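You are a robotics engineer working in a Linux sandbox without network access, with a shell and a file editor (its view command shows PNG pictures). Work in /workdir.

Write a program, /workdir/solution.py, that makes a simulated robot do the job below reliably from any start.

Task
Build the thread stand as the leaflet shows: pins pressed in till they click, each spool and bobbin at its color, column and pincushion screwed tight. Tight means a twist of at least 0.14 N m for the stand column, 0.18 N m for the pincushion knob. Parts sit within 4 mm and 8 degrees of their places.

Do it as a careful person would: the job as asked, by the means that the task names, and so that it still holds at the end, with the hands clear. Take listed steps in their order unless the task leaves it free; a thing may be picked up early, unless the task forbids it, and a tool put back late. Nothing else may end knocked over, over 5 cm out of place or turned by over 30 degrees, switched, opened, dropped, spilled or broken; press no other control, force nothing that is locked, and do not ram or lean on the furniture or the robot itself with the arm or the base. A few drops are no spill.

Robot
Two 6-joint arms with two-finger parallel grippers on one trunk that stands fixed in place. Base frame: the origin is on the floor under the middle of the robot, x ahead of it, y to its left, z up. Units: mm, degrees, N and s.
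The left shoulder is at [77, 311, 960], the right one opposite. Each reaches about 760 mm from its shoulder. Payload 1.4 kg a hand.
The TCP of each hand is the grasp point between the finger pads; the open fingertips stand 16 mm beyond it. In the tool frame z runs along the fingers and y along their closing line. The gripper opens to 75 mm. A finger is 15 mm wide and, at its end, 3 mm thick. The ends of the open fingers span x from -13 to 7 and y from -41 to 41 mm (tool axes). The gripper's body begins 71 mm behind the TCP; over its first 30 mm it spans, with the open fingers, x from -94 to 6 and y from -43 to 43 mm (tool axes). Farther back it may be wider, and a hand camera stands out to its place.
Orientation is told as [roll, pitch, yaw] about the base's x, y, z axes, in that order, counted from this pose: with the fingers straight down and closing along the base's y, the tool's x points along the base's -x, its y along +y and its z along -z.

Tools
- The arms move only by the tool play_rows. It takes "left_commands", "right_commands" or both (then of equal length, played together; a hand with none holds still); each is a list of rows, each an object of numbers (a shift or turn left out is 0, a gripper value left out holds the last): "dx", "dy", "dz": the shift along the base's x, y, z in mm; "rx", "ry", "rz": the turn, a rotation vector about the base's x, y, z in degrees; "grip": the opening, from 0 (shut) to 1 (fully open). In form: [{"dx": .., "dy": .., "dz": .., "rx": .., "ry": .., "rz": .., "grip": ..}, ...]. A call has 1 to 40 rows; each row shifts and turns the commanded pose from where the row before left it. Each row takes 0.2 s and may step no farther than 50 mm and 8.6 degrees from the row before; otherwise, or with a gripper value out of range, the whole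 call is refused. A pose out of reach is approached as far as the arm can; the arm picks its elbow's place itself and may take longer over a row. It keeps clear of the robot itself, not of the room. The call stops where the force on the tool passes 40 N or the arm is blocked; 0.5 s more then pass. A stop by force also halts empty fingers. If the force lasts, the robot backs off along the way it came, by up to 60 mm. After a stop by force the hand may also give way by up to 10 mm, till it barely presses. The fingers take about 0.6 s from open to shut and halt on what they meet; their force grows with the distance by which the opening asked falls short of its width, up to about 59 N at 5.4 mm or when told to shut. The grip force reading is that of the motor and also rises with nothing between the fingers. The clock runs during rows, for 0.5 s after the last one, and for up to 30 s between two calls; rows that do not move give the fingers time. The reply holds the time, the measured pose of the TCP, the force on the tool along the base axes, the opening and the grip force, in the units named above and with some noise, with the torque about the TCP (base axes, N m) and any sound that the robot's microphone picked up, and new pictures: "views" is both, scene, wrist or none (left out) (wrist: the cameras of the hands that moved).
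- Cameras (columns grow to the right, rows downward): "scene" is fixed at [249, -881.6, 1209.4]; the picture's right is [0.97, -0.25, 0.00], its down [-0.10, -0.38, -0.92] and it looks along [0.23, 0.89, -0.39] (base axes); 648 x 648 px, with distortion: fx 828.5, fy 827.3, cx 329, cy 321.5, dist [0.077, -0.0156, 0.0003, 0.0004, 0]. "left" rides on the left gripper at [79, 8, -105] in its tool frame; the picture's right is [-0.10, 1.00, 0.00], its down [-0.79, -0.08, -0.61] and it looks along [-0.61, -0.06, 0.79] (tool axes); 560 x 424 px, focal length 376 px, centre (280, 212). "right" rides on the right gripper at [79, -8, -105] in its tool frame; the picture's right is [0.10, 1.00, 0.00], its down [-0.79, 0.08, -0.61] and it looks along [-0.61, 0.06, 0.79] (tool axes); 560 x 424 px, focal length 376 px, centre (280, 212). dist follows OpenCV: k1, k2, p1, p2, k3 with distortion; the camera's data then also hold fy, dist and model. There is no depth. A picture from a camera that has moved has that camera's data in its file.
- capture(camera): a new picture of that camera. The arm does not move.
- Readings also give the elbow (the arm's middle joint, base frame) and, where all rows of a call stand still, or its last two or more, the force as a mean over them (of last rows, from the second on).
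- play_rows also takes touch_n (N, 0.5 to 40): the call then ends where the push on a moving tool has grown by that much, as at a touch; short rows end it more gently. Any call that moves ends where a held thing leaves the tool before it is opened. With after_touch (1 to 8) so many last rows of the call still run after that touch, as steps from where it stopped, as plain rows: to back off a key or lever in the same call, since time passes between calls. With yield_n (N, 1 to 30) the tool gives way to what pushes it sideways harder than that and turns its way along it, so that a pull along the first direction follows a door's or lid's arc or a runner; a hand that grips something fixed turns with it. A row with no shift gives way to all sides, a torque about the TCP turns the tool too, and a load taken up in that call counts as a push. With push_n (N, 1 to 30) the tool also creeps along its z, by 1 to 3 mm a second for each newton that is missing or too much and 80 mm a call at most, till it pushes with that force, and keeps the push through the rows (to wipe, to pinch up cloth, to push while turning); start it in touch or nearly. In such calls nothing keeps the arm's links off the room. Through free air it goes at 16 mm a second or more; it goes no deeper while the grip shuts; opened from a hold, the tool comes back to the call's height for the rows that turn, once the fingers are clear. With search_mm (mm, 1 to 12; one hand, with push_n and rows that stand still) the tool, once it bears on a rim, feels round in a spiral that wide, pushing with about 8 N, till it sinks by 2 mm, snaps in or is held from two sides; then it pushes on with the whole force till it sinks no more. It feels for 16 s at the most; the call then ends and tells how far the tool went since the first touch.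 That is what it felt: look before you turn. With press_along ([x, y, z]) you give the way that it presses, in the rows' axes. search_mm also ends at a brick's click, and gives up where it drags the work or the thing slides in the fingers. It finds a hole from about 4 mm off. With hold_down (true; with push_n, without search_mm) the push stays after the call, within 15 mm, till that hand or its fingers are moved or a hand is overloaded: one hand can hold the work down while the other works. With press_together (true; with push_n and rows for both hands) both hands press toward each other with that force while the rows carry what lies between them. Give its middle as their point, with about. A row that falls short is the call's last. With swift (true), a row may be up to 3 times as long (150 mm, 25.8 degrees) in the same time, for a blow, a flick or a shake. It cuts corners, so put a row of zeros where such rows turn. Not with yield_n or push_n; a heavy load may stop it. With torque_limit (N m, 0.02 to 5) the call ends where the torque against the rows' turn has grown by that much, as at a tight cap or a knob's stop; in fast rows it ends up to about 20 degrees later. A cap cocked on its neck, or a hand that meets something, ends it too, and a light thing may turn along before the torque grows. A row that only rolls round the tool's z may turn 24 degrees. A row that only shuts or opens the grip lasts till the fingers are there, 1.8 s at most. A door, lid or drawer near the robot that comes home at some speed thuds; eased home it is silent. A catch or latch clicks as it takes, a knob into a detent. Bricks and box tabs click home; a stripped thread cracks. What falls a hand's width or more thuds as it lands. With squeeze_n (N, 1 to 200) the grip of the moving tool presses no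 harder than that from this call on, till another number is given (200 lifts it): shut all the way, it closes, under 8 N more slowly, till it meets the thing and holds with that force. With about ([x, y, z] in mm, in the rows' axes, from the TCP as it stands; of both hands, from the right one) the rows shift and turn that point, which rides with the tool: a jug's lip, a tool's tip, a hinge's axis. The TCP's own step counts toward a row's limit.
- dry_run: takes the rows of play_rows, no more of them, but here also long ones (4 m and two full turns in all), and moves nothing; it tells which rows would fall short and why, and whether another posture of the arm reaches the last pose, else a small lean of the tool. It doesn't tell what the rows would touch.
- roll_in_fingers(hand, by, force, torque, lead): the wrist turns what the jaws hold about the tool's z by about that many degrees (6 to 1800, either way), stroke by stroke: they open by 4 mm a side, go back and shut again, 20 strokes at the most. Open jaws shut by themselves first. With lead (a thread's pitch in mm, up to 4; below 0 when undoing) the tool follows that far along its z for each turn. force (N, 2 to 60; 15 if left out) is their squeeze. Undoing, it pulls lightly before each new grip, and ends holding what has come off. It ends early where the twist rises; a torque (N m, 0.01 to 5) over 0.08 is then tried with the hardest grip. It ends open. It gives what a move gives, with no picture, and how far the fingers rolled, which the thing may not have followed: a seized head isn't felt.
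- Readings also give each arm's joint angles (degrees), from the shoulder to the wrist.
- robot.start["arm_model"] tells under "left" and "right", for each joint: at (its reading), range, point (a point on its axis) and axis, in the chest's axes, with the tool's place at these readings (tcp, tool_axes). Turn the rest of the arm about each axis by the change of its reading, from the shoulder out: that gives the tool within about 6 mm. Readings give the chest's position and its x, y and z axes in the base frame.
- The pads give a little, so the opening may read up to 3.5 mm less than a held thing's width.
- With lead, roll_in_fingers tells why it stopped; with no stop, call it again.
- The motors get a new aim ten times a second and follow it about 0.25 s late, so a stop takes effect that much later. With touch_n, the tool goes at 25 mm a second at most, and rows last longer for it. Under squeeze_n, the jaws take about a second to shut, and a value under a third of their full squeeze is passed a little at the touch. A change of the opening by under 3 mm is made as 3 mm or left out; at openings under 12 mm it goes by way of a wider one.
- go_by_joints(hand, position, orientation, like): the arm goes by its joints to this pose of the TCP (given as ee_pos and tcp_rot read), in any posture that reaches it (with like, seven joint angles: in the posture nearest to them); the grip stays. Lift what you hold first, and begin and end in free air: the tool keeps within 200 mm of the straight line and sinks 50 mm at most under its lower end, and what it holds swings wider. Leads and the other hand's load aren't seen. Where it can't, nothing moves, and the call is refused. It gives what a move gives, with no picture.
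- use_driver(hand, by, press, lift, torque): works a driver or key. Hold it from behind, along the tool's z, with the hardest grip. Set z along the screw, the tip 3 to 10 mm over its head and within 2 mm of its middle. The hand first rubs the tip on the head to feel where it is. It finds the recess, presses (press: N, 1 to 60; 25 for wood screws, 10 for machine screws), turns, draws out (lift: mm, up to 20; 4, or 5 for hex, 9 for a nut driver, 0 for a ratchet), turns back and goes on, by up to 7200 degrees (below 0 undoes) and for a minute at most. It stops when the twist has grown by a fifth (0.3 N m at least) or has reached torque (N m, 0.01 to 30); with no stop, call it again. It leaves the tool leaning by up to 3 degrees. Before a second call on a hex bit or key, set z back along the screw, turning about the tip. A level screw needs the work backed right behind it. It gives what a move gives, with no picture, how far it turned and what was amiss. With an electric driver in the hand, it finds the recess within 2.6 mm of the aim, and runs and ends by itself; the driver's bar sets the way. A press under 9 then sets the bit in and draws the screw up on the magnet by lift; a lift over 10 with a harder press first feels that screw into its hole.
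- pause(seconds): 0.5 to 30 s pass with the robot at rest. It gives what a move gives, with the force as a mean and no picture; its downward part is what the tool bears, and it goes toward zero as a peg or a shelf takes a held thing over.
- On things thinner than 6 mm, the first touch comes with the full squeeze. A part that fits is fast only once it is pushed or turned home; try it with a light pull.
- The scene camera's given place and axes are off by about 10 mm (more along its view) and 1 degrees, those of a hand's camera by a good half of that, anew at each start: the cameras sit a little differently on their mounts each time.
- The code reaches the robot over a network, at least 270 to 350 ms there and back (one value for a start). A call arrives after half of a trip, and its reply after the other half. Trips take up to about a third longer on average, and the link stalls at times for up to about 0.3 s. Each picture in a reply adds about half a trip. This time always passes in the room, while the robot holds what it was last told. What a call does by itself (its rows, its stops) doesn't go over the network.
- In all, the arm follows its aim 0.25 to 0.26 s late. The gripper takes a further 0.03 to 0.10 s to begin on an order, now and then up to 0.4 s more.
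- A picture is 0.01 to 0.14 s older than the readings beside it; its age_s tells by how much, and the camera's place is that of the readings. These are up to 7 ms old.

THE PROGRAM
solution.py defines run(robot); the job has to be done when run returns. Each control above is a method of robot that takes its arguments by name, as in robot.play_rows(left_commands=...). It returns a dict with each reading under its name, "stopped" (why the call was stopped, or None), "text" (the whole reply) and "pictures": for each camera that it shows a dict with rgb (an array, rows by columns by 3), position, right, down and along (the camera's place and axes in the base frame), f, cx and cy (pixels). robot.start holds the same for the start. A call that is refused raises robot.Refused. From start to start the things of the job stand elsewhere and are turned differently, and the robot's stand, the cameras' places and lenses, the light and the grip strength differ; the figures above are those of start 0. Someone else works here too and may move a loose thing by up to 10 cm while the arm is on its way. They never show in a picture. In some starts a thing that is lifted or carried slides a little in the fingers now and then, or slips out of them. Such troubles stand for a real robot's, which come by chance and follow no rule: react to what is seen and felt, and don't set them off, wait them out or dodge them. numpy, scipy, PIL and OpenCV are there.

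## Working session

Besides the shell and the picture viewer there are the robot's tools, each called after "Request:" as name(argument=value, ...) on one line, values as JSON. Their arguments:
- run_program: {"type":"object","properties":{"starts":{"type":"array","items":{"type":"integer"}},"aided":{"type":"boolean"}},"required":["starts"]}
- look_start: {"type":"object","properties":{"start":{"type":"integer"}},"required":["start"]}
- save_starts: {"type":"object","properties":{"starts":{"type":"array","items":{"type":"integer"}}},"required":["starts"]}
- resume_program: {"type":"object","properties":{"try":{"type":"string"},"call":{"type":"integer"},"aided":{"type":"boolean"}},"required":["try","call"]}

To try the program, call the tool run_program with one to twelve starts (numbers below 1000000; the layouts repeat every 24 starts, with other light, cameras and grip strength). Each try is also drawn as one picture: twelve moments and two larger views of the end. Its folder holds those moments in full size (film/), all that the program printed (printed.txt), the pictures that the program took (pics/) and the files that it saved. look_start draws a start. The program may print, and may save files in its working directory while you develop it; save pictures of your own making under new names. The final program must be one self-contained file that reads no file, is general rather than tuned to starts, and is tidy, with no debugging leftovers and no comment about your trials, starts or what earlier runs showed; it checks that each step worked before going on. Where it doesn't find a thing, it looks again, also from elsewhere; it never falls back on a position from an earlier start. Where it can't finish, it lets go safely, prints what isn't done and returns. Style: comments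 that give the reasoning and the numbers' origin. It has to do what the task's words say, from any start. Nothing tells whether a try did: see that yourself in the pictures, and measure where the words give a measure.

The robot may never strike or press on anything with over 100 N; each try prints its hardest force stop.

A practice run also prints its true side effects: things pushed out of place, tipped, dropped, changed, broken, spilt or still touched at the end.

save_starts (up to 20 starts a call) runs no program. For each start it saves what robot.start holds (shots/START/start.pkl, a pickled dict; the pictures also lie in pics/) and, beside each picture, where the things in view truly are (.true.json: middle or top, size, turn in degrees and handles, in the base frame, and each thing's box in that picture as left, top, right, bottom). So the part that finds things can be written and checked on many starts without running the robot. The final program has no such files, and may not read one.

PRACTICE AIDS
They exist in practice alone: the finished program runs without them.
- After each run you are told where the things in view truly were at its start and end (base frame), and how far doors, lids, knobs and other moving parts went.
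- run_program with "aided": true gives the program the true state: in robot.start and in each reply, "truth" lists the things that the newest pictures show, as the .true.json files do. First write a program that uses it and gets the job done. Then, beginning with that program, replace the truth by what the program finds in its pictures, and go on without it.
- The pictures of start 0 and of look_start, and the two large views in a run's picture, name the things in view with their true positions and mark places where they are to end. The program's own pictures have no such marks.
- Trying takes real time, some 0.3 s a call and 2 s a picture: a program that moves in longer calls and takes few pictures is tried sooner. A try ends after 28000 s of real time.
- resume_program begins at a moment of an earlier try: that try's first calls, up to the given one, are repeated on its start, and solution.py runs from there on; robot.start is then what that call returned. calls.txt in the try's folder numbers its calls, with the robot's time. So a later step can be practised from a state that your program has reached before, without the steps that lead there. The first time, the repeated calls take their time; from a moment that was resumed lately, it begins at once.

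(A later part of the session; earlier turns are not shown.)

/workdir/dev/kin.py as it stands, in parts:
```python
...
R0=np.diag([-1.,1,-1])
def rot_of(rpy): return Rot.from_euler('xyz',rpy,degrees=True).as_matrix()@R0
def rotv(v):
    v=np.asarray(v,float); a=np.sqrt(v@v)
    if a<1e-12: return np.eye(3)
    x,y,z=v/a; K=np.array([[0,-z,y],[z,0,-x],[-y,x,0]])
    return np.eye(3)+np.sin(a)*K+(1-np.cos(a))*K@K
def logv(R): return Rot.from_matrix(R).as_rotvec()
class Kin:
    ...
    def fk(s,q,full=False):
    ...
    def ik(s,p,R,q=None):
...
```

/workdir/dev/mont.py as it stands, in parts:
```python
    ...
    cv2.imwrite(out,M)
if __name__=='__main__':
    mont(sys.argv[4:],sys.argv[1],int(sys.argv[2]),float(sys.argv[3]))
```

```bash
cd /workdir; cat > dev/h.py <<'E'
import sys,pickle,time; sys.path.insert(0,'/workdir/dev')
from kin import *
np.set_printoptions(precision=2,suppress=True,linewidth=200)
U=[0,1,3,4,5,6]
def RZ(a): return rotv([0,0,np.radians(a)])
def RY(a): return rotv([0,np.radians(a),0])
def RX(a): return rotv([np.radians(a),0,0])
class Arm:
    def __init__(s,robot,h,log):
        s.r=robot;s.h=h;s.k=Kin(pickle.load(open('/workdir/shots/0/start.pkl','rb')) if 'arm_model' not in robot.start else robot.start,h);s.log=log;s.take(robot.start);s.cp,s.cR=s.p.copy(),s.R.copy()
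    def take(s,r):
        s.last=r;h=s.h;s.p=np.array(r[h+'_ee_pos']);s.R=rot_of(r[h+'_tcp_rot']);s.q=np.radians(r[h+'_joint angles'])[U];s.F=np.array(r[h+'_contact_force']);s.T=np.array(r[h+'_torque']);s.w=r[h+'_gripper_width']
    def rows(s,rows,tag='',**kw):
        r=s.r.play_rows(**{s.h+'_commands':rows},**kw); s.take(r)
        for w in rows:
            s.cp=s.cp+[w.get(k,0) for k in('dx','dy','dz')]; s.cR=rotv(np.radians([w.get(k,0) for k in('rx','ry','rz')]))@s.cR
        s.log.append(dict(h=s.h,tag=tag,cp=s.cp.copy(),cR=s.cR.copy(),r=r))
        if r['stopped'] or 'reach' in r['text']: print('!!',tag,[l for l in r['text'].split('\n') if 'reach' in l or 'stop' in l])
        return r
    def lin(s,p,R,step=30,wait=0,tag='',**kw):
        d=np.array(p)-s.cp; rv=np.degrees(logv(R@s.cR.T)); n=int(max(np.linalg.norm(d)/step,np.linalg.norm(rv)/7))+1
        return s.rows([dict(zip(('dx','dy','dz','rx','ry','rz'),map(float,np.r_[d,rv]/n)))]*n+[{}]*wait,tag,**kw)
    def joint(s,p,R,wait=0,tag='',**kw):
        q0,_=s.k.ik(s.cp,s.cR,s.q); q1,ok=s.k.ik(np.array(p,float),R,q0)
        if not ok or q1[2]<np.radians(22): print('no ik',p); return None
        n=int(max(np.linalg.norm(p-s.cp)/25,np.degrees(np.abs(q1-q0).max())/4))+1; n=min(n,40-wait)
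        rows=[];pa,Ra=s.cp,s.cR
        for i in range(1,n+1):
            pb,Rb=s.k.fk(q0+(q1-q0)*i/n); rows.append(dict(zip(('dx','dy','dz','rx','ry','rz'),map(float,np.r_[pb-pa,np.degrees(logv(Rb@Ra.T))])))); pa,Ra=pb,Rb
        return s.rows(rows+[{}]*wait,tag,**kw)
    def dq(s):
        qc,_=s.k.ik(s.cp,s.cR,s.q); qm,_=s.k.ik(s.p,s.R,s.q); return np.degrees(qm),np.degrees(qc-qm)
    def ori(s,p,tilt,az=0,roll=0):
        a=np.degrees(np.arctan2(p[1]-(300 if s.h=='left' else -300),p[0]-60))
        return RZ(a+az)@RY(-tilt)@RZ(roll)@R0
E
cat > solution.py <<'E'
import sys; sys.path.insert(0,'/workdir/dev')
from h import *
def run(robot):
    log=[]; L=Arm(robot,'left',log); R=Arm(robot,'right',log)
    base=np.array([t['centre'] for t in robot.start['truth'] if 'base' in t['name']][0])
    rng=np.random.default_rng(1)
    try:
      for A in (R,L):
        home=(A.p.copy(),A.R.copy())
        p=np.r_[base[:2]-[60,0],980]; A.joint(p,A.ori(p,35),wait=2)
        if A is R:
          for ax in range(3):
            for sg,n in((1,8),(-1,12),(1,4)):
              for i in range(n):
                d=np.zeros(3); d[ax]=3*sg; A.lin(A.cp+d,A.cR,tag='step'); q,dq=A.dq(); print(ax,sg,A.cp-A.p,q,dq,A.F)
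        n=0
        while n<14:
            tilt=rng.uniform(0,55); az=rng.uniform(-40,40); roll=rng.uniform(-50,50)
            Rm=A.ori(base,tilt,az,roll); d=Rm@np.array([-0.4,0,0.92]); p=base+rng.normal(0,10,3)-d*rng.uniform(200,300)-Rm@np.array([79,0,-105])
            if p[2]<860 or (p[2]<900 and abs(p[1]-base[1])>60): continue
            q,ok=A.k.ik(p,Rm,A.q)
            if not ok or q[2]<np.radians(25): continue
            A.joint(p,Rm,wait=2,views='wrist',tag='view'); n+=1; q,dq=A.dq(); print(A.h,A.cp-A.p,q,dq,A.F)
        A.joint(A.cp+[-30,0,50],A.cR); A.joint(*home)
    finally: pickle.dump(log,open('log.pkl','wb'))
E
```

```text
(no output)
```

Request:
run_program(starts=[1,0], aided=true)

```text
start 1: the program ran to its end; ended at 211 s after 106 calls; force stops 0; side effects: none; picture: runs/005_start1/film.png
truly, at the start (base frame, mm): thread stand base middle [490.0, 71.0, 767.0], turned 91.0 degrees; embroidery spool middle [576.0, 344.0, 780.0], turned -72.0 degrees; bobbin middle [430.0, 290.0, 764.0], turned 90.0 degrees; embroidery spool middle [490.0, 230.0, 780.0], turned 90.0 degrees; bobbin middle [492.0, 309.0, 764.0], turned 75.0 degrees; embroidery spool middle [550.0, 230.0, 780.0], turned 90.0 degrees; bobbin middle [479.0, 457.0, 756.0], turned -75.0 degrees; embroidery spool middle [579.0, 399.0, 780.0], turned 58.0 degrees; bobbin middle [440.0, 383.0, 764.0], turned 170.0 degrees; embroidery spool middle [550.0, 290.0, 780.0], turned 90.0 degrees; bobbin middle [444.0, 242.0, 764.0], turned -64.0 degrees; notions dish middle [375.0, -133.0, 765.0], turned -71.0 degrees; thimble middle [418.0, -293.0, 769.0], turned 155.0 degrees; spool pin middle [514.0, -120.0, 799.0], turned 98.0 degrees; spool pin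 middle [519.0, -157.0, 799.0], turned 98.0 degrees; spool pin middle [525.0, -194.0, 799.0], turned 98.0 degrees
truly, at the end (base frame, mm): thread stand base middle [490.0, 71.0, 767.0], turned 91.0 degrees; embroidery spool middle [576.0, 344.0, 780.0], turned -72.0 degrees; bobbin middle [430.0, 290.0, 764.0], turned 90.0 degrees; embroidery spool middle [490.0, 230.0, 780.0], turned 90.0 degrees; bobbin middle [492.0, 309.0, 764.0], turned 75.0 degrees; embroidery spool middle [550.0, 230.0, 780.0], turned 90.0 degrees; bobbin middle [479.0, 457.0, 756.0], turned -75.0 degrees; embroidery spool middle [579.0, 399.0, 780.0], turned 58.0 degrees; bobbin middle [440.0, 383.0, 764.0], turned 170.0 degrees; embroidery spool middle [550.0, 290.0, 780.0], turned 90.0 degrees; bobbin middle [444.0, 242.0, 764.0], turned -64.0 degrees; notions dish middle [375.0, -133.0, 765.0], turned -71.0 degrees; thimble middle [418.0, -293.0, 769.0], turned 155.0 degrees; spool pin middle [514.0, -120.0, 799.0], turned 98.0 degrees; spool pin middle [519.0, -157.0, 799.0], turned 98.0 degrees; spool pin middle [525.0, -194.0, 799.0], turned 98.0 degrees
4.33  64.86  51.8   89.01 -16.04] [-0.2  -2.22  1.37 -1.28 -0.85 -0.71] [4.7 4.4 1. ]
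right [ 0.48 -1.99 -8.4 ] [ 36.49  52.59  50.54  60.25  78.4  -68.97] [-0.49  1.59 -1.29  1.09 -0.99 -0.95] [-4.6 -3.6 -1.2]
right [-0.23  2.17 10.28] [ 49.93  23.89 102.6   25.08 105.07  64.48] [ 0.49 -1.72  0.79 -0.81  0.88  0.79] [ 3.   2.8 -0.5]
right [ 1.9  -1.72 -5.61] [ 45.06  35.95  73.9   47.94  98.06 -12.15] [-0.47  1.28 -1.05  0.85 -0.66 -0.77] [-4.  -2.6 -1. ]
right [ 5.56  5.46 -4.07] [36.72 42.44 69.16 47.71 82.95 -0.9 ] [-0.25  1.32 -1.09 -1.06 -0.96  0.64] [-3.5 -3.6 -0.3]
right [-1.18  0.5  -7.4 ] [ 40.08  56.34  34.22  74.35  84.8  -62.49] [ 0.44  1.35 -0.94  0.78  0.9  -0.79] [-5.  -5.  -1.8]
right [ 1.61  4.   15.17] [ 42.77  52.75  58.09  50.62  91.12 -34.3 ] [ 0.46 -1.82  0.32 -0.56  0.97  0.7 ] [5.1 4.3 0. ]
left [ 2.52  3.38 -4.15] [30.33 32.74 76.36 58.63 90.88 33.35] [-0.47  1.02 -0.73  0.65  0.46  1.04] [-4.1  3.4  0.1]
left [3.21 2.73 6.  ] [ 29.49   9.93 128.21   5.32  92.07  41.06] [-0.47 -1.32  0.86 -1.08  0.44  0.9 ] [ 2.4 -1.5 -0.8]
left [-0.79  0.59 -4.49] [31.02 33.33 87.9  35.95 96.25  0.84] [ 0.34  1.03 -0.75  0.81  0.7  -0.99] [-3.2  2.5 -0.2]
left [ 0.05  1.11 -5.64] [27.38 49.11 53.09 72.22 93.48 55.95] [-0.45  1.21 -0.8   0.74 -0.77  0.97] [-4.9  2.9 -1.5]
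left [1.   0.31 8.86] [ 36.89  24.3   92.86  45.52 104.01  25.38] [ 0.23 -1.74  0.75 -0.75  0.67 -0.76] [ 3.3 -2.7  0. ]
left [0.3  0.9  7.47] [27.78 21.42 95.74 44.83 91.5  -9.67] [-0.27 -1.93  1.16 -0.98 -0.54 -0.83] [ 4.5 -1.5  0.2]
left [-2.   -0.17 -5.66] [33.2  46.44 63.19 60.45 94.56 13.48] [ 0.27  1.38 -1.12  1.15  0.55  0.95] [-4.   3.4  0.3]
left [ 2.3  -0.62 11.51] [ 26.73  44.65  70.17  56.91  82.84 -10.13] [-0.32 -2.09  0.97 -0.82 -0.95 -0.97] [ 4.2 -2.8  0.9]
left [ 0.02 -1.31 17.41] [28.17 45.29 52.81 79.4  90.33 -1.75] [ 0.31 -1.82 -1.04  0.93  0.65  0.97] [ 0.2 -0.8 -1.5]
left [2.1  0.12 6.99] [ 23.65  17.51 108.43  31.38  81.59 -10.32] [-0.35 -1.68  1.03 -1.3  -0.68 -0.76] [ 2.6 -2.6  0.8]
left [-0.85 -1.41 -3.8 ] [30.87 33.13 75.3  59.3  96.07 50.57] [ 0.37  1.16 -1.09  1.11  0.57  1.1 ] [-2.7  2.6 -1.6]
left [-0.16 -0.39 -3.11] [29.24 40.5  69.65 61.18 94.76 52.84] [-0.3   0.68 -0.37  0.38 -0.77  1.12] [-3.6  2.5 -2.1]
left [ 1.37 -1.4  10.65] [ 34.78  35.67  79.86  52.03  96.   -12.18] [ 0.33 -2.07  1.06 -1.05  0.57 -0.71] [ 4.7 -2.8  0.5]
left [0.13 0.01 4.96] [ 24.9    6.55 130.64   9.54  85.62  30.28] [-0.49 -1.48  1.28 -1.4  -0.83  0.99] [ 2.7 -1.6 -0.9]

start 0: the program ran to its end; ended at 211 s after 106 calls; force stops 0; side effects: none; picture: runs/005_start0/film.png
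truly, at the start (base frame, mm): thread stand base middle [519.0, 32.0, 767.0], turned 90.0 degrees; embroidery spool middle [646.0, 345.0, 772.0], turned -174.0 degrees; bobbin middle [502.0, 237.0, 764.0], turned 46.0 degrees; embroidery spool middle [540.0, 180.0, 780.0], turned 90.0 degrees; bobbin middle [540.0, 300.0, 764.0], turned 90.0 degrees; embroidery spool middle [609.0, 186.0, 780.0], turned 144.0 degrees; bobbin middle [522.0, 343.0, 764.0], turned 87.0 degrees; embroidery spool middle [564.0, 424.0, 763.0], turned -175.0 degrees; bobbin middle [451.0, 285.0, 764.0], turned 88.0 degrees; embroidery spool middle [616.0, 241.0, 780.0], turned 177.0 degrees; bobbin middle [480.0, 180.0, 764.0], turned 90.0 degrees; notions dish middle [519.0, -138.0, 765.0], turned -131.0 degrees; thimble middle [522.0, -342.0, 769.0], turned -97.0 degrees; spool pin middle [609.0, -201.0, 799.0], turned 73.0 degrees; spool pin middle [598.0, -236.0, 799.0], turned 73.0 degrees; spool pin middle [587.0, -271.0, 799.0], turned 73.0 degrees
truly, at the end (base frame, mm): thread stand base middle [519.0, 32.0, 767.0], turned 90.0 degrees; embroidery spool middle [646.0, 345.0, 772.0], turned -174.0 degrees; bobbin middle [502.0, 237.0, 764.0], turned 46.0 degrees; embroidery spool middle [540.0, 180.0, 780.0], turned 90.0 degrees; embroidery spool middle [609.0, 186.0, 780.0], turned 144.0 degrees; embroidery spool middle [564.0, 424.0, 763.0], turned -175.0 degrees; embroidery spool middle [616.0, 241.0, 780.0], turned 177.0 degrees; bobbin middle [480.0, 180.0, 764.0], turned 90.0 degrees; notions dish middle [519.0, -138.0, 765.0], turned -131.0 degrees; thimble middle [522.0, -342.0, 769.0], turned -97.0 degrees; spool pin middle [609.0, -201.0, 799.0], turned 73.0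 degrees; spool pin middle [598.0, -236.0, 799.0], turned 73.0 degrees; spool pin middle [587.0, -271.0, 799.0], turned 73.0 degrees; spool pin middle [576.0, -306.0, 799.0], turned 73.0 degrees; spool pin middle [565.0, -342.0, 799.0], turned 73.0 degrees; stand column middle [485.0, -339.0, 812.0], turned 73.0 degrees
 50.97  88.92 -16.04] [-0.07 -1.29  0.14 -0.7  -0.75 -0.71] [3.8 2.9 0.9]
right [-0.88 -0.87 -7.2 ] [ 31.38  52.86  50.24  60.48  78.18 -69.2 ] [-0.25  1.19 -0.78  0.78 -0.76 -0.69] [-5.9 -3.2 -1.4]
right [ 0.64  2.34 10.38] [ 44.99  23.35 103.41  24.69 104.95  64.31] [ 0.47 -1.54  0.46 -0.54  0.96  0.9 ] [3.2 2.2 0.8]
right [ 0.34 -0.95 -4.81] [ 40.    35.85  74.22  47.68  97.99 -12.03] [-0.23  1.17 -1.06  1.03 -0.56 -0.84] [-4.7 -2.3 -0.5]
right [ 4.86  5.98 -3.97] [31.59 42.29 69.4  47.68 82.7  -1.32] [-0.03  1.15 -0.83 -1.21 -0.71  1.04] [-5.  -2.4 -1.1]
right [-0.62  0.44 -7.4 ] [ 35.45  54.49  37.75  72.55  85.24 -62.39] [ 0.26  1.82 -1.85  1.36  0.48 -0.81] [-4.6 -4.5 -2. ]
right [ 2.98  3.38 15.77] [ 38.14  52.53  58.59  50.54  91.48 -34.02] [ 0.25 -1.94  0.39 -0.71  0.63  0.48] [ 4.5  2.6 -0.6]
left [ 3.82  5.   -6.05] [32.47 44.83 55.88 66.88 90.56 33.7 ] [-0.54  1.41 -1.2   0.85  0.74  0.53] [-4.6  2.2 -1.7]
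left [6.18 3.42 8.7 ] [ 31.78  18.62 117.27   7.98  91.83  41.5 ] [-0.6  -1.38  0.64 -1.22  0.64  0.42] [ 2.8 -1.5 -0.8]
left [ 0.29 -0.48 -7.59] [32.86 42.86 71.26 42.92 96.18  0.43] [ 0.32  1.72 -1.4   0.88  0.63 -0.96] [-4.   2.7 -1.1]
left [-4.48  3.76  8.36] [ 38.13  33.93  78.32  48.36 103.36  23.04] [ 0.29 -1.61  0.69  1.02  1.02  0.69] [ 3.1 -2.7  0.4]
left [-1.07  2.26  9.07] [30.2  30.87 82.26 48.1  91.79 -9.6 ] [-0.41 -1.75  0.72  0.04 -0.81 -0.85] [ 3.6 -3.   0.6]
left [ 0.35  2.72 -8.39] [ 29.43  55.03  46.81  66.81  83.06 -10.2 ] [-0.62  1.33 -0.54  0.33 -1.15 -0.72] [-5.4  2.4 -1.4]
left [-3.74  1.61 11.6 ] [32.84 49.06 51.72 68.73 95.81 50.47] [ 0.3  -2.28  1.43  0.2   0.76  0.89] [ 4.5 -2.7  0.8]
left [ 0.63  1.14 -5.01] [31.69 54.25 44.8  71.99 95.07 53.15] [-0.56  1.29 -1.19  0.87 -1.09  0.77] [-4.5  2.8 -1.5]
left [ 2.08 -2.46 13.05] [ 36.26  46.97  61.13  59.41  95.63 -12.96] [ 0.41 -1.97  0.69 -0.83  0.77 -0.58] [ 6.4 -4.1  1.2]
left [ 2.42 -1.43  6.96] [ 27.62  14.96 120.72  11.03  85.95  31.03] [-0.37 -1.1   0.51 -1.04 -0.8   0.76] [ 2.8 -2.6  0. ]
left [-0.67  1.79 -8.03] [27.19 41.51 74.05 40.96 82.53 -3.61] [-0.37  1.26 -0.51  0.48 -0.87 -0.73] [-4.8  2.1 -0.1]
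left [-3.96  0.17 11.32] [ 30.31  38.07  74.64  49.85  85.33 -50.  ] [ 0.56 -1.83  0.57  0.78  0.87 -0.53] [ 3.9 -2.4 -0.4]
left [-2.14 -0.8  -9.89] [32.92 55.35 39.19 75.49 95.48 82.2 ] [ 0.45  1.29 -0.39  0.44  0.78  0.68] [-4.7  2.9 -1.7]
left [ 1.62  0.85 10.26] [27.93 30.91 86.13 42.93 88.49 36.51] [-0.55 -1.87  0.99 -1.   -1.06 -0.46] [ 4.  -2.5  0.6]
```

```bash
cd /workdir; head -50 runs/005_start1/printed.txt | cut -c1-150
```

```text
0 1 [ 7.6  4.1 -2.6] [44.97 34.4  62.89 48.71 89.4  -0.58] [-0.16  1.12 -0.8  -1.32  0.46  0.39] [-3.9 -3.3 -1.4]
0 1 [ 9.2  3.8 -1.9] [44.89 34.72 62.54 48.74 89.41 -0.57] [-0.33  1.42 -1.45 -0.97  0.3   0.16] [-4.  -3.7 -2.7]
0 1 [10.   1.6 -3.4] [44.89 35.19 61.59 48.81 89.4  -0.57] [-0.59  1.57 -1.53 -0.65  0.16 -0.05] [-4.7 -3.3 -2.5]
0 1 [ 9.1  0.1 -4.2] [44.69 35.86 60.49 48.84 89.35 -0.64] [-0.64  1.55 -1.49 -0.27  0.07 -0.18] [-5.2 -4.  -1.8]
0 1 [ 7.3 -0.2 -4.4] [44.34 36.58 59.4  48.92 89.31 -0.68] [-0.55  1.49 -1.48  0.09 -0.04 -0.35] [-4.6 -4.1 -1.3]
0 1 [ 5.8 -0.4 -5.1] [44.01 37.26 58.26 49.08 89.29 -0.7 ] [-0.47  1.5  -1.47  0.37 -0.17 -0.53] [-5.1 -3.9 -1.9]
0 1 [ 4.8 -3.6 -6.9] [43.97 38.03 56.87 49.   89.32 -0.65] [-0.67  1.42 -1.24  0.92 -0.33 -0.78] [-4.8 -4.  -1.1]
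0 1 [ 3.9 -2.7 -7.3] [43.61 38.61 55.86 49.33 89.26 -0.86] [-0.56  1.55 -1.42  1.08 -0.42 -0.78] [-5.9 -3.7 -1.8]
0 -1 [ 1.2 -2.5 -7.1] [43.62 38.62 55.85 49.44 89.27 -0.85] [-0.32  0.83 -0.22  0.49 -0.28 -0.58] [-1.2 -0.8 -1.2]
0 -1 [-1.3 -2.7 -7.2] [43.68 38.55 55.93 49.41 89.3  -0.81] [-0.13  0.2   0.86  0.04 -0.18 -0.43] [0.7 0.  0.4]
0 -1 [-1.  -1.1 -1.3] [43.79 38.34 57.26 49.2  89.27 -0.88] [ 0.   -0.26  0.65 -0.19  0.   -0.15] [2.4 2.5 1.1]
0 -1 [-1.7 -0.3  2.2] [43.92 38.27 57.94 49.19 89.35 -0.79] [ 0.13 -0.85  1.06 -0.61  0.07 -0.04] [3.  1.8 2. ]
0 -1 [-1.4  2.8 10.2] [43.93 38.22 59.33 49.14 89.38 -0.79] [ 0.37 -1.46  0.73 -0.97  0.19  0.17] [4.6 3.1 1.8]
0 -1 [-1.6  3.  14.7] [44.13 38.18 60.21 48.91 89.38 -0.79] [ 0.42 -2.05  0.88 -1.14  0.32  0.39] [4.7 4.1 1.4]
0 -1 [-2.1  3.2 13.7] [44.29 37.64 60.88 48.78 89.37 -0.66] [ 0.52 -2.12  1.22 -1.4   0.49  0.47] [4.  3.9 1.3]
0 -1 [-1.3  1.9 13.8] [44.68 36.99 62.   48.21 89.42 -0.42] [ 0.4  -2.09  1.08 -1.2   0.58  0.44] [4.2 2.6 1.8]
0 -1 [-1.   2.1 13.5] [44.95 36.28 63.08 47.83 89.57 -0.19] [ 0.39 -1.98  0.95 -1.18  0.59  0.43] [4.6 4.6 2. ]
0 -1 [-1.2  2.7 14.8] [45.14 35.81 64.07 47.51 89.67 -0.03] [ 0.47 -2.09  0.89 -1.2   0.64  0.48] [4.4 3.8 1.5]
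0 -1 [-1.2  2.3 14.1] [45.44 35.19 64.93 47.16 89.83  0.22] [ 0.44 -2.05  0.94 -1.18  0.63  0.45] [4.1 4.7 1.8]
0 -1 [-1.4  1.6 13.6] [45.74 34.8  65.45 47.04 90.    0.48] [ 0.4  -2.22  1.31 -1.38  0.62  0.42] [4.4 4.1 1. ]
0 1 [ 1.3  1.5 13.5] [45.74 34.77 65.52 46.9  90.05  0.56] [ 0.14 -1.62  0.35 -0.92  0.41  0.12] [2.2 2.3 1.7]
0 1 [ 3.5  2.3 13.6] [45.6  34.76 65.55 46.88 89.98  0.44] [ 0.01 -1.04 -0.59 -0.57  0.33  0.01] [-1.3 -0.6  0.7]
0 1 [ 5.6  2.7 13.4] [45.51 34.86 65.35 46.98 90.03  0.53] [-0.17 -0.55 -1.32 -0.33  0.12 -0.3 ] [-2.9 -1.7 -1.8]
0 1 [5.4 0.2 7.2] [45.45 34.98 64.13 47.09 90.01  0.47] [-0.37 -0.07 -1.05 -0.07 -0.   -0.45] [-2.3 -2.9 -2.1]
1 1 [4.  1.  3.2] [45.51 35.   63.46 47.04 90.05  0.53] [-0.18  0.52 -1.37  0.35  0.1  -0.29] [-2.6 -3.2 -2.1]
1 1 [ 3.1  2.3 -0.4] [45.54 34.93 62.99 46.97 89.91  0.46] [ 0.06  1.21 -1.9   0.8   0.39 -0.02] [-3.6 -2.7 -1.4]
1 1 [ 1.4  1.4 -6.6] [45.71 35.1  61.7  47.08 89.97  0.51] [ 0.14  1.67 -1.65  1.09  0.48  0.14] [-4.1 -4.7 -3.2]
1 1 [-0.2  1.8 -6.4] [45.8  35.73 60.83 47.13 90.02  0.58] [ 0.31  1.69 -1.84  1.45  0.58  0.28] [-3.4 -4.5 -1.9]
1 1 [-1.5  3.  -7.2] [45.83 36.41 59.53 47.74 90.04  0.61] [ 0.52  1.67 -1.64  1.27  0.7   0.45] [-3.2 -3.8 -2.4]
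1 1 [-0.9  3.  -6.2] [46.13 37.02 58.73 48.04 90.15  0.77] [ 0.48  1.75 -1.96  1.43  0.73  0.5 ] [-4.5 -4.8 -2.4]
1 1 [-1.4  2.7 -6.4] [46.31 37.74 57.54 48.4  90.11  0.83] [ 0.54  1.72 -1.94  1.53  0.92  0.64] [-4.  -5.2 -2.6]
1 1 [-0.8  2.7 -6.9] [46.61 38.32 56.48 48.9  90.28  1.08] [ 0.48  1.86 -2.07  1.53  0.88  0.59] [-3.6 -5.8 -2.8]
1 -1 [-0.6  0.1 -6.8] [46.6  38.31 56.47 49.01 90.27  1.07] [ 0.25  1.16 -0.87  0.93  0.75  0.41] [-1.5 -2.7 -1. ]
1 -1 [-0.7 -2.8 -7.1] [46.58 38.32 56.38 49.09 90.26  1.05] [0.02 0.45 0.39 0.38 0.62 0.22] [0.7 0.4 1. ]
1 -1 [-0.7 -3.3 -3.7] [46.38 38.23 57.09 48.96 90.2   0.98] [-0.03 -0.15  0.8   0.06  0.54  0.09] [3.  2.9 2.1]
1 -1 [ 1.1 -2.9  3.3] [46.3  38.19 58.31 48.88 90.29  1.  ] [-0.19 -0.77  0.67 -0.3   0.31 -0.14] [3.7 3.7 1.4]
1 -1 [ 3.2 -3.3  9. ] [46.25 38.22 59.18 48.99 90.25  0.98] [-0.4  -1.45  0.87 -0.82  0.2  -0.33] [3.5 4.1 2.1]
1 -1 [ 4.4 -3.8 14.1] [46.16 38.14 60.22 48.73 90.23  0.99] [-0.56 -2.    0.86 -0.96  0.07 -0.55] [3.  4.7 1.8]
1 -1 [ 3.3 -3.6 13.5] [45.81 37.7  60.81 48.58 90.16  0.87] [-0.48 -2.18  1.28 -1.2  -0.   -0.64] [4.  5.2 2. ]
1 -1 [ 3.2 -2.9 14.3] [45.53 37.04 62.03 48.12 90.1   0.63] [-0.45 -2.14  1.05 -1.11 -0.09 -0.61] [4.2 4.2 1.4]
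1 -1 [ 3.4 -2.7 14. ] [45.31 36.35 63.08 47.76 90.08  0.44] [-0.49 -2.05  0.96 -1.11 -0.22 -0.64] [3.7 4.8 0.7]
1 -1 [ 2.9 -2.5 13.9] [45.02 35.81 63.93 47.45 90.03  0.21] [-0.47 -2.1   1.04 -1.14 -0.32 -0.62] [3.9 4.6 1.1]
1 -1 [ 2.8 -2.3 13.4] [44.8  35.1  65.01 46.99 90.11  0.02] [-0.52 -1.96  0.87 -1.01 -0.56 -0.66] [4.2 4.1 1.1]
1 -1 [ 2.4 -2.3 13. ] [44.54 34.6  65.71 46.78 90.07 -0.2 ] [-0.53 -2.03  1.06 -1.13 -0.67 -0.66] [4.6 4.5 1.3]
1 1 [ 2.5  1.2 12.9] [44.51 34.37 66.09 46.53 90.05 -0.23] [-0.22 -1.24 -0.2  -0.56 -0.5  -0.41] [1.4 2.3 0.2]
1 1 [ 2.8  3.8 12.8] [44.56 34.39 66.03 46.57 90.02 -0.27] [-0.01 -0.68 -1.06 -0.26 -0.32 -0.14] [-0.6 -1.2 -1.3]
1 1 [ 3.1  5.2 11.6] [44.71 34.44 65.76 46.59 90.05 -0.22] [ 0.1  -0.14 -1.72  0.06 -0.19  0.03] [-1.4 -1.  -1.9]
1 1 [1.6 5.3 5.7] [44.86 34.41 64.81 46.67 90.17 -0.18] [ 0.22  0.49 -1.73  0.34 -0.16  0.2 ] [-2.8 -3.1 -1.1]
2 1 [-1.2  2.4  2. ] [44.87 34.46 63.64 46.69 90.17 -0.17] [ 0.21  0.54 -1.4   1.06 -0.17  0.19] [-2.2 -3.1 -2.3]
2 1 [-1.7  2.   1.5] [44.86 34.4  63.06 47.03 90.17 -0.18] [ 0.22  0.7  -1.67  1.47 -0.16  0.2 ] [-3.6 -3.  -1.7]
```

```bash
cd /workdir; cat > dev/show.py <<'E'
import cv2,numpy as np,pickle,sys
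def grid(ims,cols,out='/workdir/dev/m.png',scale=1,flip=False):
    ims=[np.ascontiguousarray(i[::-1,::-1] if flip else i) for i in ims]
    if scale!=1: ims=[cv2.resize(i,None,fx=scale,fy=scale,interpolation=cv2.INTER_AREA if scale<1 else cv2.INTER_CUBIC) for i in ims]
    h=max(i.shape[0] for i in ims); w=max(i.shape[1] for i in ims); rows=(len(ims)+cols-1)//cols
    M=np.zeros((rows*h,cols*w,3),np.uint8)
    for k,i in enumerate(ims): M[k//cols*h:k//cols*h+i.shape[0],k%cols*w:k%cols*w+i.shape[1]]=i
    cv2.imwrite(out,M[...,::-1])
E
python3 - <<'E'
import sys; sys.path.insert(0,'dev')
from show import *
log=pickle.load(open('runs/005_start1/log.pkl','rb'))
V=[l['r']['pictures'][l['h']] for l in log if l['tag']=='view']
print(V[0].keys(),V[0]['f'],V[0]['cx'],V[0]['cy'],V[-1]['f'])
grid([v['rgb'] for v in V[0:28:5]],3,flip=True)
E
```

```text
dict_keys(['position', 'right', 'down', 'along', 'f', 'cx', 'cy', 'age_s', 'rgb']) 376.1 280.0 212.0 376.1
```

View /workdir/dev/m.png

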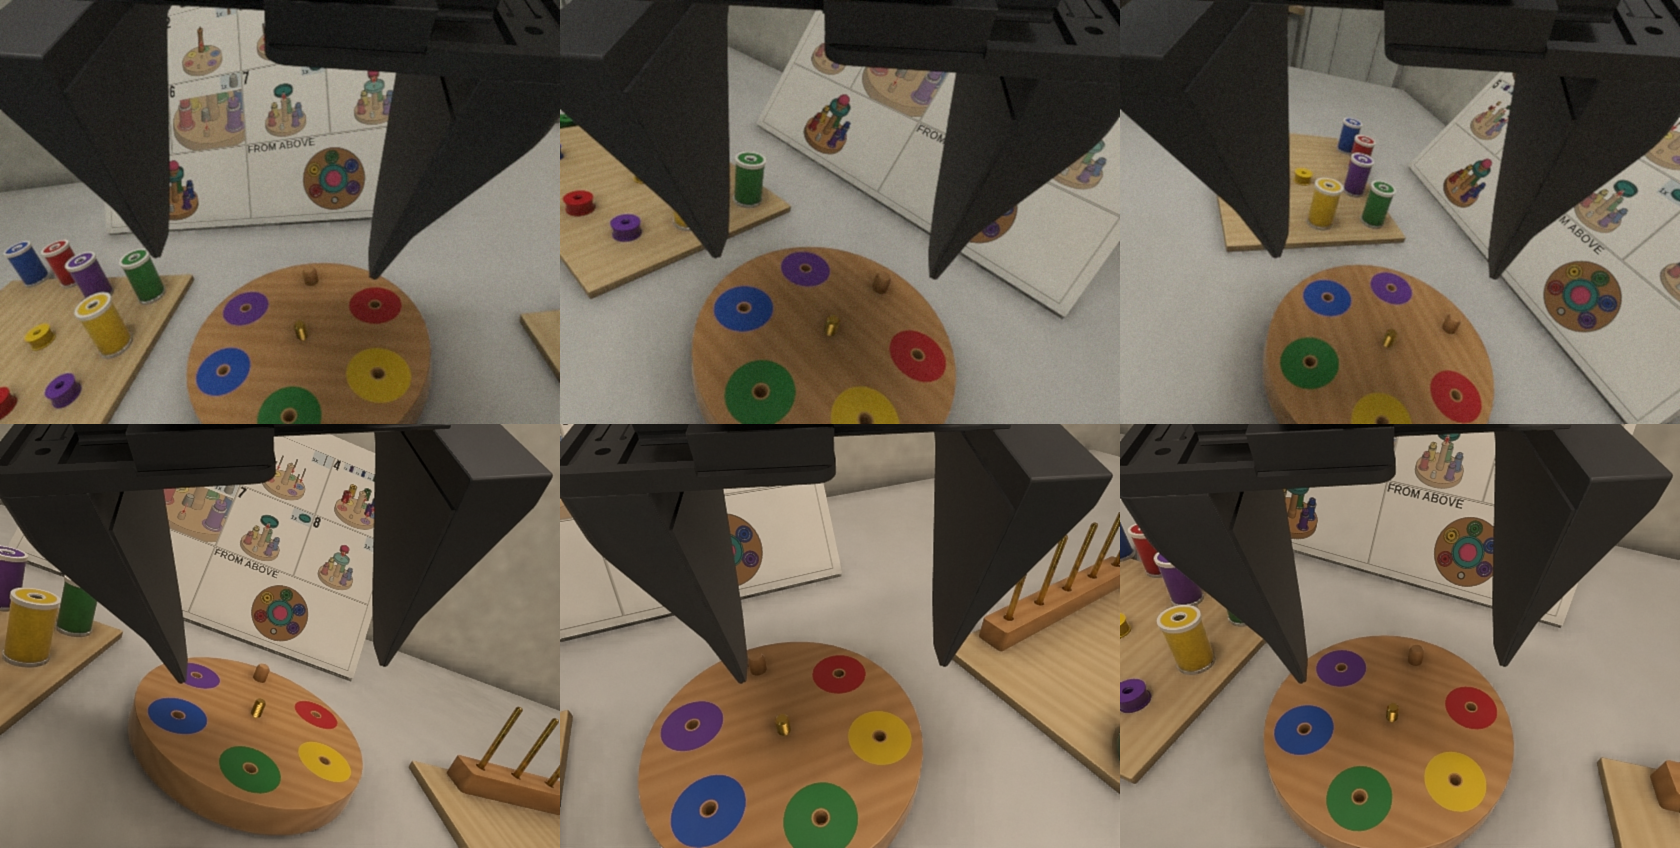

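```bash
cd /workdir; cat > dev/basefit0.py <<'E'
import sys; sys.path.insert(0,'/workdir/dev')
from h import *
import cv2
from scipy.optimize import least_squares
from scipy.ndimage import map_coordinates
COL=['red','yellow','green','blue','purple']
HUE={'red':(350,12),'yellow':(41,60),'green':(85,150),'blue':(205,235),'purple':(255,310)}
def wb(rgb):
    f=rgb.astype(np.float32); mx=f.max(2); mn=f.min(2); m=((mx-mn)<0.25*mx)&(mx>np.percentile(mx,60))
    w=np.median(f[m],0); return f/w
def masks(img):
    hsv=cv2.cvtColor(cv2.GaussianBlur(img,(0,0),1),cv2.COLOR_RGB2HSV); H,S,V=hsv[...,0],hsv[...,1],hsv[...,2]
    o={}
    for c,(a,b) in HUE.items(): o[c]=(((H-a)%360)<((b-a)%360))&(S>(0.6 if c in('yellow','red') else 0.3))&(V>0.15)
    return o
def proj(K,R,t,X):
    Y=(X-t)@R; return Y[:,:2]/Y[:,2:]*K[0]+K[1:]
def discs(G): 
    a=np.radians(G[2:7]); return np.c_[G[0]*np.cos(a),G[0]*np.sin(a),np.zeros(5)]
G0=np.array([58,18,-60,-120,-180,-240,-300.])
def init(p,base,yaw):
    img=wb(p['rgb']); M=masks(img); K=np.array([p['f'],p['cx'],p['cy']])
    Rc=np.array([p['right'],p['down'],p['along']]).T; Rc=Rot.from_matrix(Rc).as_matrix(); tc=np.array(p['position'])
    Rb=RZ(yaw-90); R=Rb.T@Rc; t=Rb.T@(tc-np.r_[base[:2],770])
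    uv=proj(K,R,t,discs(G0)); P=[];Q=[]
    for i,c in enumerate(COL):
        n,lab,st,ce=cv2.connectedComponentsWithStats(M[c].astype(np.uint8))
        k=[j for j in range(1,n) if st[j,4]>300 and np.linalg.norm(ce[j]-uv[i])<60]
        if k: j=min(k,key=lambda j:np.linalg.norm(ce[j]-uv[i])); P.append(discs(G0)[i]);Q.append(ce[j])
    if len(P)<4: return None
    P=np.array(P);Q=np.array(Q)
    x=least_squares(lambda x:np.r_[(proj(K,rotv(x[:3])@R,t+x[3:],P)-Q).ravel(),x[:3]*10],np.zeros(6),loss='soft_l1').x
    return img,K,rotv(x[:3])@R,t+x[3:],R,t
def edges(img,K,R,t,G,w):
    out=[]
    circ=[(discs(G)[i],G[1],40) for i in range(5)]+[(np.zeros(3),82,120)]
    for ci,(c,r,n) in enumerate(circ):
        a=np.arange(n)*2*np.pi/n; d=np.c_[np.cos(a),np.sin(a),0*a]; u=proj(K,R,t,c+r*d); tg=proj(K,R,t,c+r*d+0.1*np.c_[-d[:,1],d[:,0],0*a])-u
        nn=np.c_[tg[:,1],-tg[:,0]]; nn/=np.linalg.norm(nn,axis=1)[:,None]
        s=np.arange(-w,w+.01,0.5); S=u[:,None]+nn[:,None]*s[:,None]
        pr=np.stack([map_coordinates(img[...,k],[S[...,1],S[...,0]],order=1,cval=np.nan) for k in range(3)],-1)
        g=np.linalg.norm(pr[:,3:]-pr[:,:-3],axis=2); ss=(s[3:]+s[:-3])/2
        for k in range(n):
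            if np.isnan(g[k]).any() or pr[k].max(1).min()<0.3: continue
            if ci==5 and d[k]@(t-c-r*d[k])>-10: continue
            j=g[k].argmax()
            if g[k,j]<0.06 or j<2 or j>len(ss)-3: continue
            ww=np.clip(g[k,j-2:j+3]-0.4*g[k,j],0,None); e=ww@ss[j-2:j+3]/ww.sum()
            out.append((ci,a[k],*(u[k]+nn[k]*e),*nn[k]))
    return np.array(out)
def res(E,K,R,t,G):
    ci=E[:,0].astype(int); C=np.vstack([discs(G),np.zeros(3)])[ci]; r=np.where(ci==5,82,G[1])
    X=C+r[:,None]*np.c_[np.cos(E[:,1]),np.sin(E[:,1]),0*r]
    return ((proj(K,R,t,X)-E[:,2:4])*E[:,4:6]).sum(1)
def refine(img,K,R,t,G):
    for w in (8,5,3):
        E=edges(img,K,R,t,G,w)
        x=least_squares(lambda x:res(E,K,rotv(x[:3])@R,t+x[3:],G),np.zeros(6),loss='soft_l1',f_scale=0.4,x_scale=[.004]*3+[1]*3).x
        R,t=rotv(x[:3])@R,t+x[3:]
    return R,t,E
if __name__=='__main__':
  for run in ('005_start1','005_start0'):
    log=pickle.load(open(f'runs/{run}/log.pkl','rb')); V=[]
    for l in log:
        if l['tag']!='view': continue
        b=[t for t in l['r']['truth'] if 'base' in t['name']][0]
        o=init(l['r']['pictures'][l['h']],np.array(b['centre']),b['yaw'])
        if o: V.append([l,*o])
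    G=G0.copy()
    for it in range(3):
        for v in V: v[3],v[4],E=refine(*v[1:5],G); v[7:]=[E]
        def f(x):
            g=np.r_[x[:2],x[2:4],-180,x[4:6]]; return np.concatenate([res(v[7],np.r_[x[6:9]],rotv(x[9+6*i:12+6*i])@v[3],v[4]+x[12+6*i:15+6*i],g) for i,v in enumerate(V[::3])])
        x=least_squares(f,np.r_[G[:4],G[5:],V[0][2],np.zeros(6*len(V[::3]))],loss='soft_l1',f_scale=0.4,x_scale='jac',max_nfev=15).x
        G=np.r_[x[:4],-180,x[4:6]]; print(run,len(V),G,x[6:9],np.median(np.abs(f(x))))
    pickle.dump([(dict(v[0],r={k:w for k,w in v[0]['r'].items() if k!='pictures'}),*v[2:7]) for v in V],open(f'dev/{run}.pkl','wb'))
    for v in V:
        l,img,K,R,t,Rr,tr,E=v; print(l['h'],np.degrees(logv(R@Rr.T)),t-tr,len(E),np.median(np.abs(res(E,K,R,t,G))).round(2))
E
python3 dev/basefit0.py
```

```text
005_start1 28 [  57.6    18.42  -60.03 -120.13 -180.   -239.9  -300.06] [368.54 280.79 206.04] 0.11550388921461943
005_start1 28 [  57.58   18.44  -60.1  -120.18 -180.   -239.94 -300.08] [367.6  280.98 205.43] 0.13694389030363727
005_start1 28 [  57.58   18.44  -60.11 -120.18 -180.   -239.94 -300.1 ] [367.56 280.99 205.38] 0.13662470186024317
right [-1.51 -5.34  3.95] [-0.53 -3.27 -7.36] 255 0.18
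right [-1.01 -4.88  4.06] [-0.21 -3.36 -7.69] 258 0.18
right [ 0.09 -4.42  4.2 ] [ 6.11 13.99  3.09] 235 0.18
right [ 0.12 -4.9   4.57] [ 6.15 14.55  2.19] 241 0.17
right [-2.05 -3.83  3.84] [-2.53 -5.2  -6.87] 257 0.18
right [-0.87 -4.31  4.42] [ 4.02  3.25 -3.44] 252 0.19
right [-0.96 -3.79  4.1 ] [ 6.25  7.45 -1.4 ] 202 0.17
right [-0.74 -4.99  4.22] [ 6.76  8.57 -0.43] 262 0.19
right [ 0.22 -5.12  4.27] [ 2.9  19.2   7.37] 250 0.19
right [-2.31 -4.3   3.29] [-3.85 -4.71 -6.54] 264 0.19
right [-0.92 -4.63  4.13] [4.99 8.67 2.35] 248 0.17
right [-0.87 -5.62  4.07] [ 6.9   2.91 -3.05] 264 0.19
right [ 0.59 -4.46  4.16] [ 3.94 16.34  4.41] 226 0.17
right [-0.41 -4.47  4.24] [ 7.7  11.67  1.3 ] 241 0.18
left [-1.91 -1.29  0.34] [-12.79   1.99  -0.39] 268 0.11
left [-1.76 -1.05 -0.47] [-12.9    3.16  -0.55] 251 0.15
left [-2.51 -1.2   0.29] [-9.5   6.72 -3.59] 234 0.17
left [-1.4  -1.5   0.55] [-11.47  -0.43   1.09] 263 0.13
left [-2.16 -0.94  0.48] [-11.87   3.08  -2.7 ] 274 0.12
left [-2.38 -1.24  0.2 ] [-10.49   5.96  -3.12] 274 0.11
left [-2.25 -1.16  0.68] [-10.4    5.86  -2.96] 260 0.14
left [-2.16 -1.15  0.72] [-9.15  6.28 -3.51] 272 0.14
left [-2.36 -1.28  0.97] [-10.27   6.75  -3.38] 274 0.12
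left [-2.27 -1.26  0.16] [-9.38  6.7  -2.95] 268 0.12
left [-1.76 -1.16  0.68] [-11.05   1.27   0.76] 276 0.11
left [-1.5  -1.39  0.5 ] [-11.74   0.1    0.34] 275 0.12
left [-2.54 -0.79  0.68] [-9.45  7.32 -4.26] 264 0.13
left [-1.7 -1.3 -0.2] [-12.38   4.54  -0.81] 264 0.14
005_start0 28 [  57.6    18.46  -60.02 -120.1  -180.   -239.89 -300.03] [370.24 280.11 208.69] 0.10399365928039804
005_start0 28 [  57.58   18.47  -60.1  -120.14 -180.   -239.92 -300.06] [369.44 280.36 208.24] 0.11829010645920027
005_start0 28 [  57.58   18.47  -60.12 -120.15 -180.   -239.93 -300.07] [369.42 280.41 208.25] 0.12068140970484412
right [-2.35 -4.98  3.12] [-22.12   6.56   3.37] 268 0.14
right [-1.92 -4.62  3.29] [-21.25   6.4    3.89] 274 0.14
right [-1.37 -4.52  3.21] [-11.07   0.87  14.68] 270 0.14
right [-1.53 -4.75  3.79] [-10.69   1.61  14.47] 265 0.13
right [-2.43 -3.93  3.07] [-21.71  10.31   2.04] 270 0.14
right [-1.81 -4.21  3.61] [-20.29   5.81   6.44] 268 0.14
right [-1.72 -3.97  3.36] [-18.91   4.93   6.88] 252 0.15
right [-2.   -4.75  3.22] [-15.1    1.32   9.22] 275 0.16
right [-1.57 -4.99  3.4 ] [-6.77  1.49 17.78] 264 0.15
right [-2.43 -4.33  2.46] [-23.06   9.24   2.31] 266 0.15
right [-1.89 -4.55  3.16] [-18.37   2.65   9.79] 263 0.13
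right [-2.21 -5.09  3.24] [-16.4    0.38   6.43] 274 0.16
right [-1.2  -4.57  3.29] [-8.18  0.42 17.09] 255 0.15
right [-1.75 -4.47  3.28] [-12.43   0.59  12.12] 267 0.16
left [1.48 3.27 1.14] [-3.26  1.73 -0.98] 270 0.11
left [0.98 3.87 0.5 ] [-3.36  3.54 -5.84] 265 0.14
left [1.07 3.25 1.43] [-3.86  9.59 -4.74] 268 0.14
left [1.53 3.08 1.36] [-3.22  7.24 -5.75] 274 0.12
left [1.23 3.26 1.27] [-5.96  8.57 -4.33] 266 0.1
left [1.49 3.24 1.36] [-5.65  8.09 -0.68] 275 0.12
left [1.5  3.42 1.54] [ 0.76  2.46 -3.74] 276 0.11
left [1.63 3.19 1.29] [-0.16 -0.01 -2.82] 277 0.12
left [1.52 3.12 1.62] [-4.25 12.16 -4.35] 271 0.11
left [1.   3.88 0.75] [-4.43  4.07 -4.16] 264 0.13
left [1.13 3.58 1.23] [-5.91  7.   -2.82] 272 0.13
left [0.93 3.48 1.57] [-2.27 16.93 -8.56] 273 0.12
left [1.42 3.43 1.51] [ 5.96  1.27 -5.09] 279 0.13
left [1.22 3.71 1.18] [-2.97  1.37 -2.32] 272 0.12
```

```bash
cd /workdir; cat > dev/calib0.py <<'E'
import sys; sys.path.insert(0,'/workdir/dev')
from h import *
from scipy.optimize import least_squares
for run,s in (('005_start1',1),('005_start0',0)):
  st=pickle.load(open(f'shots/{s}/start.pkl','rb'))
  V=pickle.load(open(f'dev/{run}.pkl','rb'))
  for h in('right','left'):
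    k=Kin(st,h); D=[]
    for l,K,R,t,Rr,tr in V:
        if l['h']!=h: continue
        r=l['r']; b=[x for x in r['truth'] if 'base' in x['name']][0]; Rb=RZ(b['yaw']-90); tb=np.r_[b['centre'][:2],770]
        p=np.array(r[h+'_ee_pos']);Rt=rot_of(r[h+'_tcp_rot']); Rc=Rb@Rr; tc=Rb@tr+tb
        D.append([p,Rt,Rc,tc,Rb@R,Rb@t+tb,np.radians(r[h+'_joint angles'])[U],l['cp'],l['cR']])
    Rm=Rot.from_matrix([d[1].T@d[2] for d in D]).mean().as_matrix(); tm=np.mean([d[1].T@(d[3]-d[0]) for d in D],0)
    print(run,h,'mount',tm,np.std([d[1].T@(d[3]-d[0]) for d in D],0), 'fk vs reading',np.abs([k.fk(d[6])[0]-d[0] for d in D]).mean(0))
    for d in D:
        d[6]=k.ik(d[3]-d[2]@Rm.T@tm,d[2]@Rm.T,d[6])[0]; d.append(k.ik(d[7],d[8],d[6])[0]-d[6])
    def model(x,d):
        p,R,J,P=k.fk(d[6],True)
        tau=J[3:].T@np.cross((P[4]-P[1])*[1,1,0],[0,0,-1.]); tau=np.array([0,(P[4]-P[1])[:2]@(P[4]-P[0])[:2]/np.linalg.norm((P[4]-P[0])[:2])/400,np.linalg.norm((P[4]-P[2])[:2])/400,np.linalg.norm((p-P[3])[:2])/200,0,0])
        p,R=k.fk(d[6]+np.radians(x[:6]+x[18:24]*np.clip(d[9]/np.radians(.3),-1,1)+x[24:30]*tau)); Rw=rotv(np.radians(x[6:9])); c=np.array([500,0,770.])
        return Rw@R@Rm@rotv(np.radians(x[12:15])),Rw@(p+R@(tm+x[15:18])-c)+c+x[9:12]
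    def f(x):
        o=[]
        for d in D:
            R,t=model(x,d); X=np.array([*b['centre'][:2],770.])
            o.append(np.r_[np.degrees(logv(R@d[4].T))/0.2,(d[4].T@(X-d[5])-R.T@(X-t))/0.4])
        return np.array(o)
    for name,sig in (('world+mount',[0]*6+[5]*3+[20]*3+[1]*3+[5]*3+[0]*12),('joints+mount',[4]*6+[0]*3+[20]*3+[1]*3+[5]*3+[0]*12),('all',[4]*6+[3]*3+[20]*3+[1]*3+[5]*3+[0]*12),('+backlash',[4]*6+[3]*3+[20]*3+[1]*3+[5]*3+[.5]*6+[0]*6),('+flex',[4]*6+[3]*3+[20]*3+[1]*3+[5]*3+[.5]*6+[2]*6)):
        sig=np.array(sig,float); u=sig>0
        def full(y): x=np.zeros(30); x[u]=y*sig[u]; return x
        y=least_squares(lambda y:np.r_[f(full(y)).ravel(),y],np.zeros(u.sum()),max_nfev=10).x; x=full(y); r=f(x)
        print('  %-12s'%name,'rms deg',(r[:,:3]*.2).std(0),'mm',(r[:,3:]*.4).std(0))
        if name in('joints+mount','+flex'): print('      dq',x[:6],'world',x[6:12],'mount',x[12:18],'\n      bl',x[18:24],'flex',x[24:])
E
python3 dev/calib0.py
```

```text
005_start1 right mount [  79.35   -7.21 -104.16] [0.59 0.25 0.21] fk vs reading [0.14 0.23 0.34]
  world+mount  rms deg [0.25 0.26 0.17] mm [1.07 1.9  1.1 ]
  joints+mount rms deg [0.16 0.14 0.17] mm [0.82 1.07 0.54]
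      dq [-1.15 -0.25  0.96 -3.48  1.14 -6.08] world [  0.     0.     0.   -19.8   12.97   1.45] mount [-0.61 -0.31 -0.39 -5.52 -2.65  2.01] 
      bl [0. 0. 0. 0. 0. 0.] flex [0. 0. 0. 0. 0. 0.]
  all          rms deg [0.15 0.14 0.13] mm [0.61 0.74 0.57]
  +backlash    rms deg [0.09 0.05 0.07] mm [0.19 0.21 0.26]
  +flex        rms deg [0.09 0.05 0.07] mm [0.18 0.21 0.23]
      dq [ 0.48  0.14  0.71 -2.71  0.98 -5.31] world [ 0.08 -1.14 -0.9  -6.54  2.39  1.62] mount [-0.61 -0.31 -0.24 -5.94 -3.48 -4.02] 
      bl [-0.18 -0.08 -0.02 -0.03 -0.14 -0.11] flex [ 0.    0.53 -0.87  0.07  0.    0.  ]
005_start1 left mount [  77.73    7.96 -105.14] [0.21 0.66 0.29] fk vs reading [0.18 0.23 0.24]
  world+mount  rms deg [0.13 0.36 0.4 ] mm [1.11 1.78 1.42]
  joints+mount rms deg [0.12 0.14 0.25] mm [0.71 0.67 0.47]
      dq [-0.62 -0.13  0.89 -2.22 -1.58  0.06] world [ 0.    0.    0.   -8.62  1.81  3.35] mount [-0.72  0.2   0.04  6.74  1.49 -0.63] 
      bl [0. 0. 0. 0. 0. 0.] flex [0. 0. 0. 0. 0. 0.]
  all          rms deg [0.12 0.1  0.19] mm [0.69 0.54 0.48]
  +backlash    rms deg [0.04 0.05 0.03] mm [0.17 0.15 0.31]
  +flex        rms deg [0.04 0.05 0.03] mm [0.19 0.17 0.27]
      dq [-0.39  0.13 -0.57 -1.2  -2.31  0.74] world [ 0.69 -0.8  -0.21 -6.48  7.   -2.79] mount [-0.77  0.22 -0.    5.23  1.4  -5.46] 
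      bl [-0.18 -0.06 -0.02 -0.05 -0.11 -0.08] flex [-0.    0.34  0.21  0.23  0.    0.  ]
005_start0 right mount [  78.97   -7.85 -104.08] [0.15 0.2  0.19] fk vs reading [0.25 0.15 0.21]
  world+mount  rms deg [0.37 0.12 0.17] mm [1.22 2.41 1.33]
  joints+mount rms deg [0.13 0.09 0.16] mm [0.77 0.9  0.51]
      dq [ 0.05 -0.03  0.49 -3.04  2.68 -3.85] world [  0.     0.     0.   -17.34   9.93   2.6 ] mount [ -0.19   0.25  -0.59   8.32   3.91 -12.39] 
      bl [0. 0. 0. 0. 0. 0.] flex [0. 0. 0. 0. 0. 0.]
  all          rms deg [0.14 0.09 0.13] mm [0.62 0.73 0.53]
  +backlash    rms deg [0.09 0.04 0.06] mm [0.23 0.25 0.32]
  +flex        rms deg [0.08 0.03 0.06] mm [0.22 0.23 0.31]
      dq [ 1.15 -0.48  0.2  -2.43  2.56 -3.52] world [-0.18 -0.51 -0.79 -9.77  1.75  0.35] mount [ -0.2    0.28  -0.47   8.15   3.25 -14.3 ] 
      bl [-0.15 -0.08 -0.04 -0.04 -0.07 -0.11] flex [-0.    0.55 -0.4   0.29  0.    0.  ]
005_start0 left mount [  79.06    6.71 -105.26] [0.64 0.3  0.26] fk vs reading [0.15 0.22 0.36]
  world+mount  rms deg [0.38 0.3  0.23] mm [1.54 3.3  1.44]
  joints+mount rms deg [0.14 0.16 0.21] mm [0.9  0.86 0.59]
      dq [-0.64 -0.47  1.44  2.53 -0.8   1.04] world [ 0.    0.    0.   11.61  1.16  1.83] mount [ 0.05  0.12  0.39  7.6  -3.05  5.55] 
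      bl [0. 0. 0. 0. 0. 0.] flex [0. 0. 0. 0. 0. 0.]
  all          rms deg [0.13 0.14 0.18] mm [0.88 0.77 0.55]
  +backlash    rms deg [0.08 0.06 0.05] mm [0.23 0.13 0.2 ]
  +flex        rms deg [0.08 0.06 0.04] mm [0.22 0.12 0.19]
      dq [-0.89  0.23  0.23  3.33 -1.06  1.7 ] world [ 0.37 -0.45 -0.84  9.27  1.34 -3.81] mount [-0.01  0.14  0.31  6.88 -2.75 -1.12] 
      bl [-0.2  -0.1   0.01 -0.04 -0.13 -0.08] flex [ 0.    0.36 -0.66  0.21  0.    0.  ]
```

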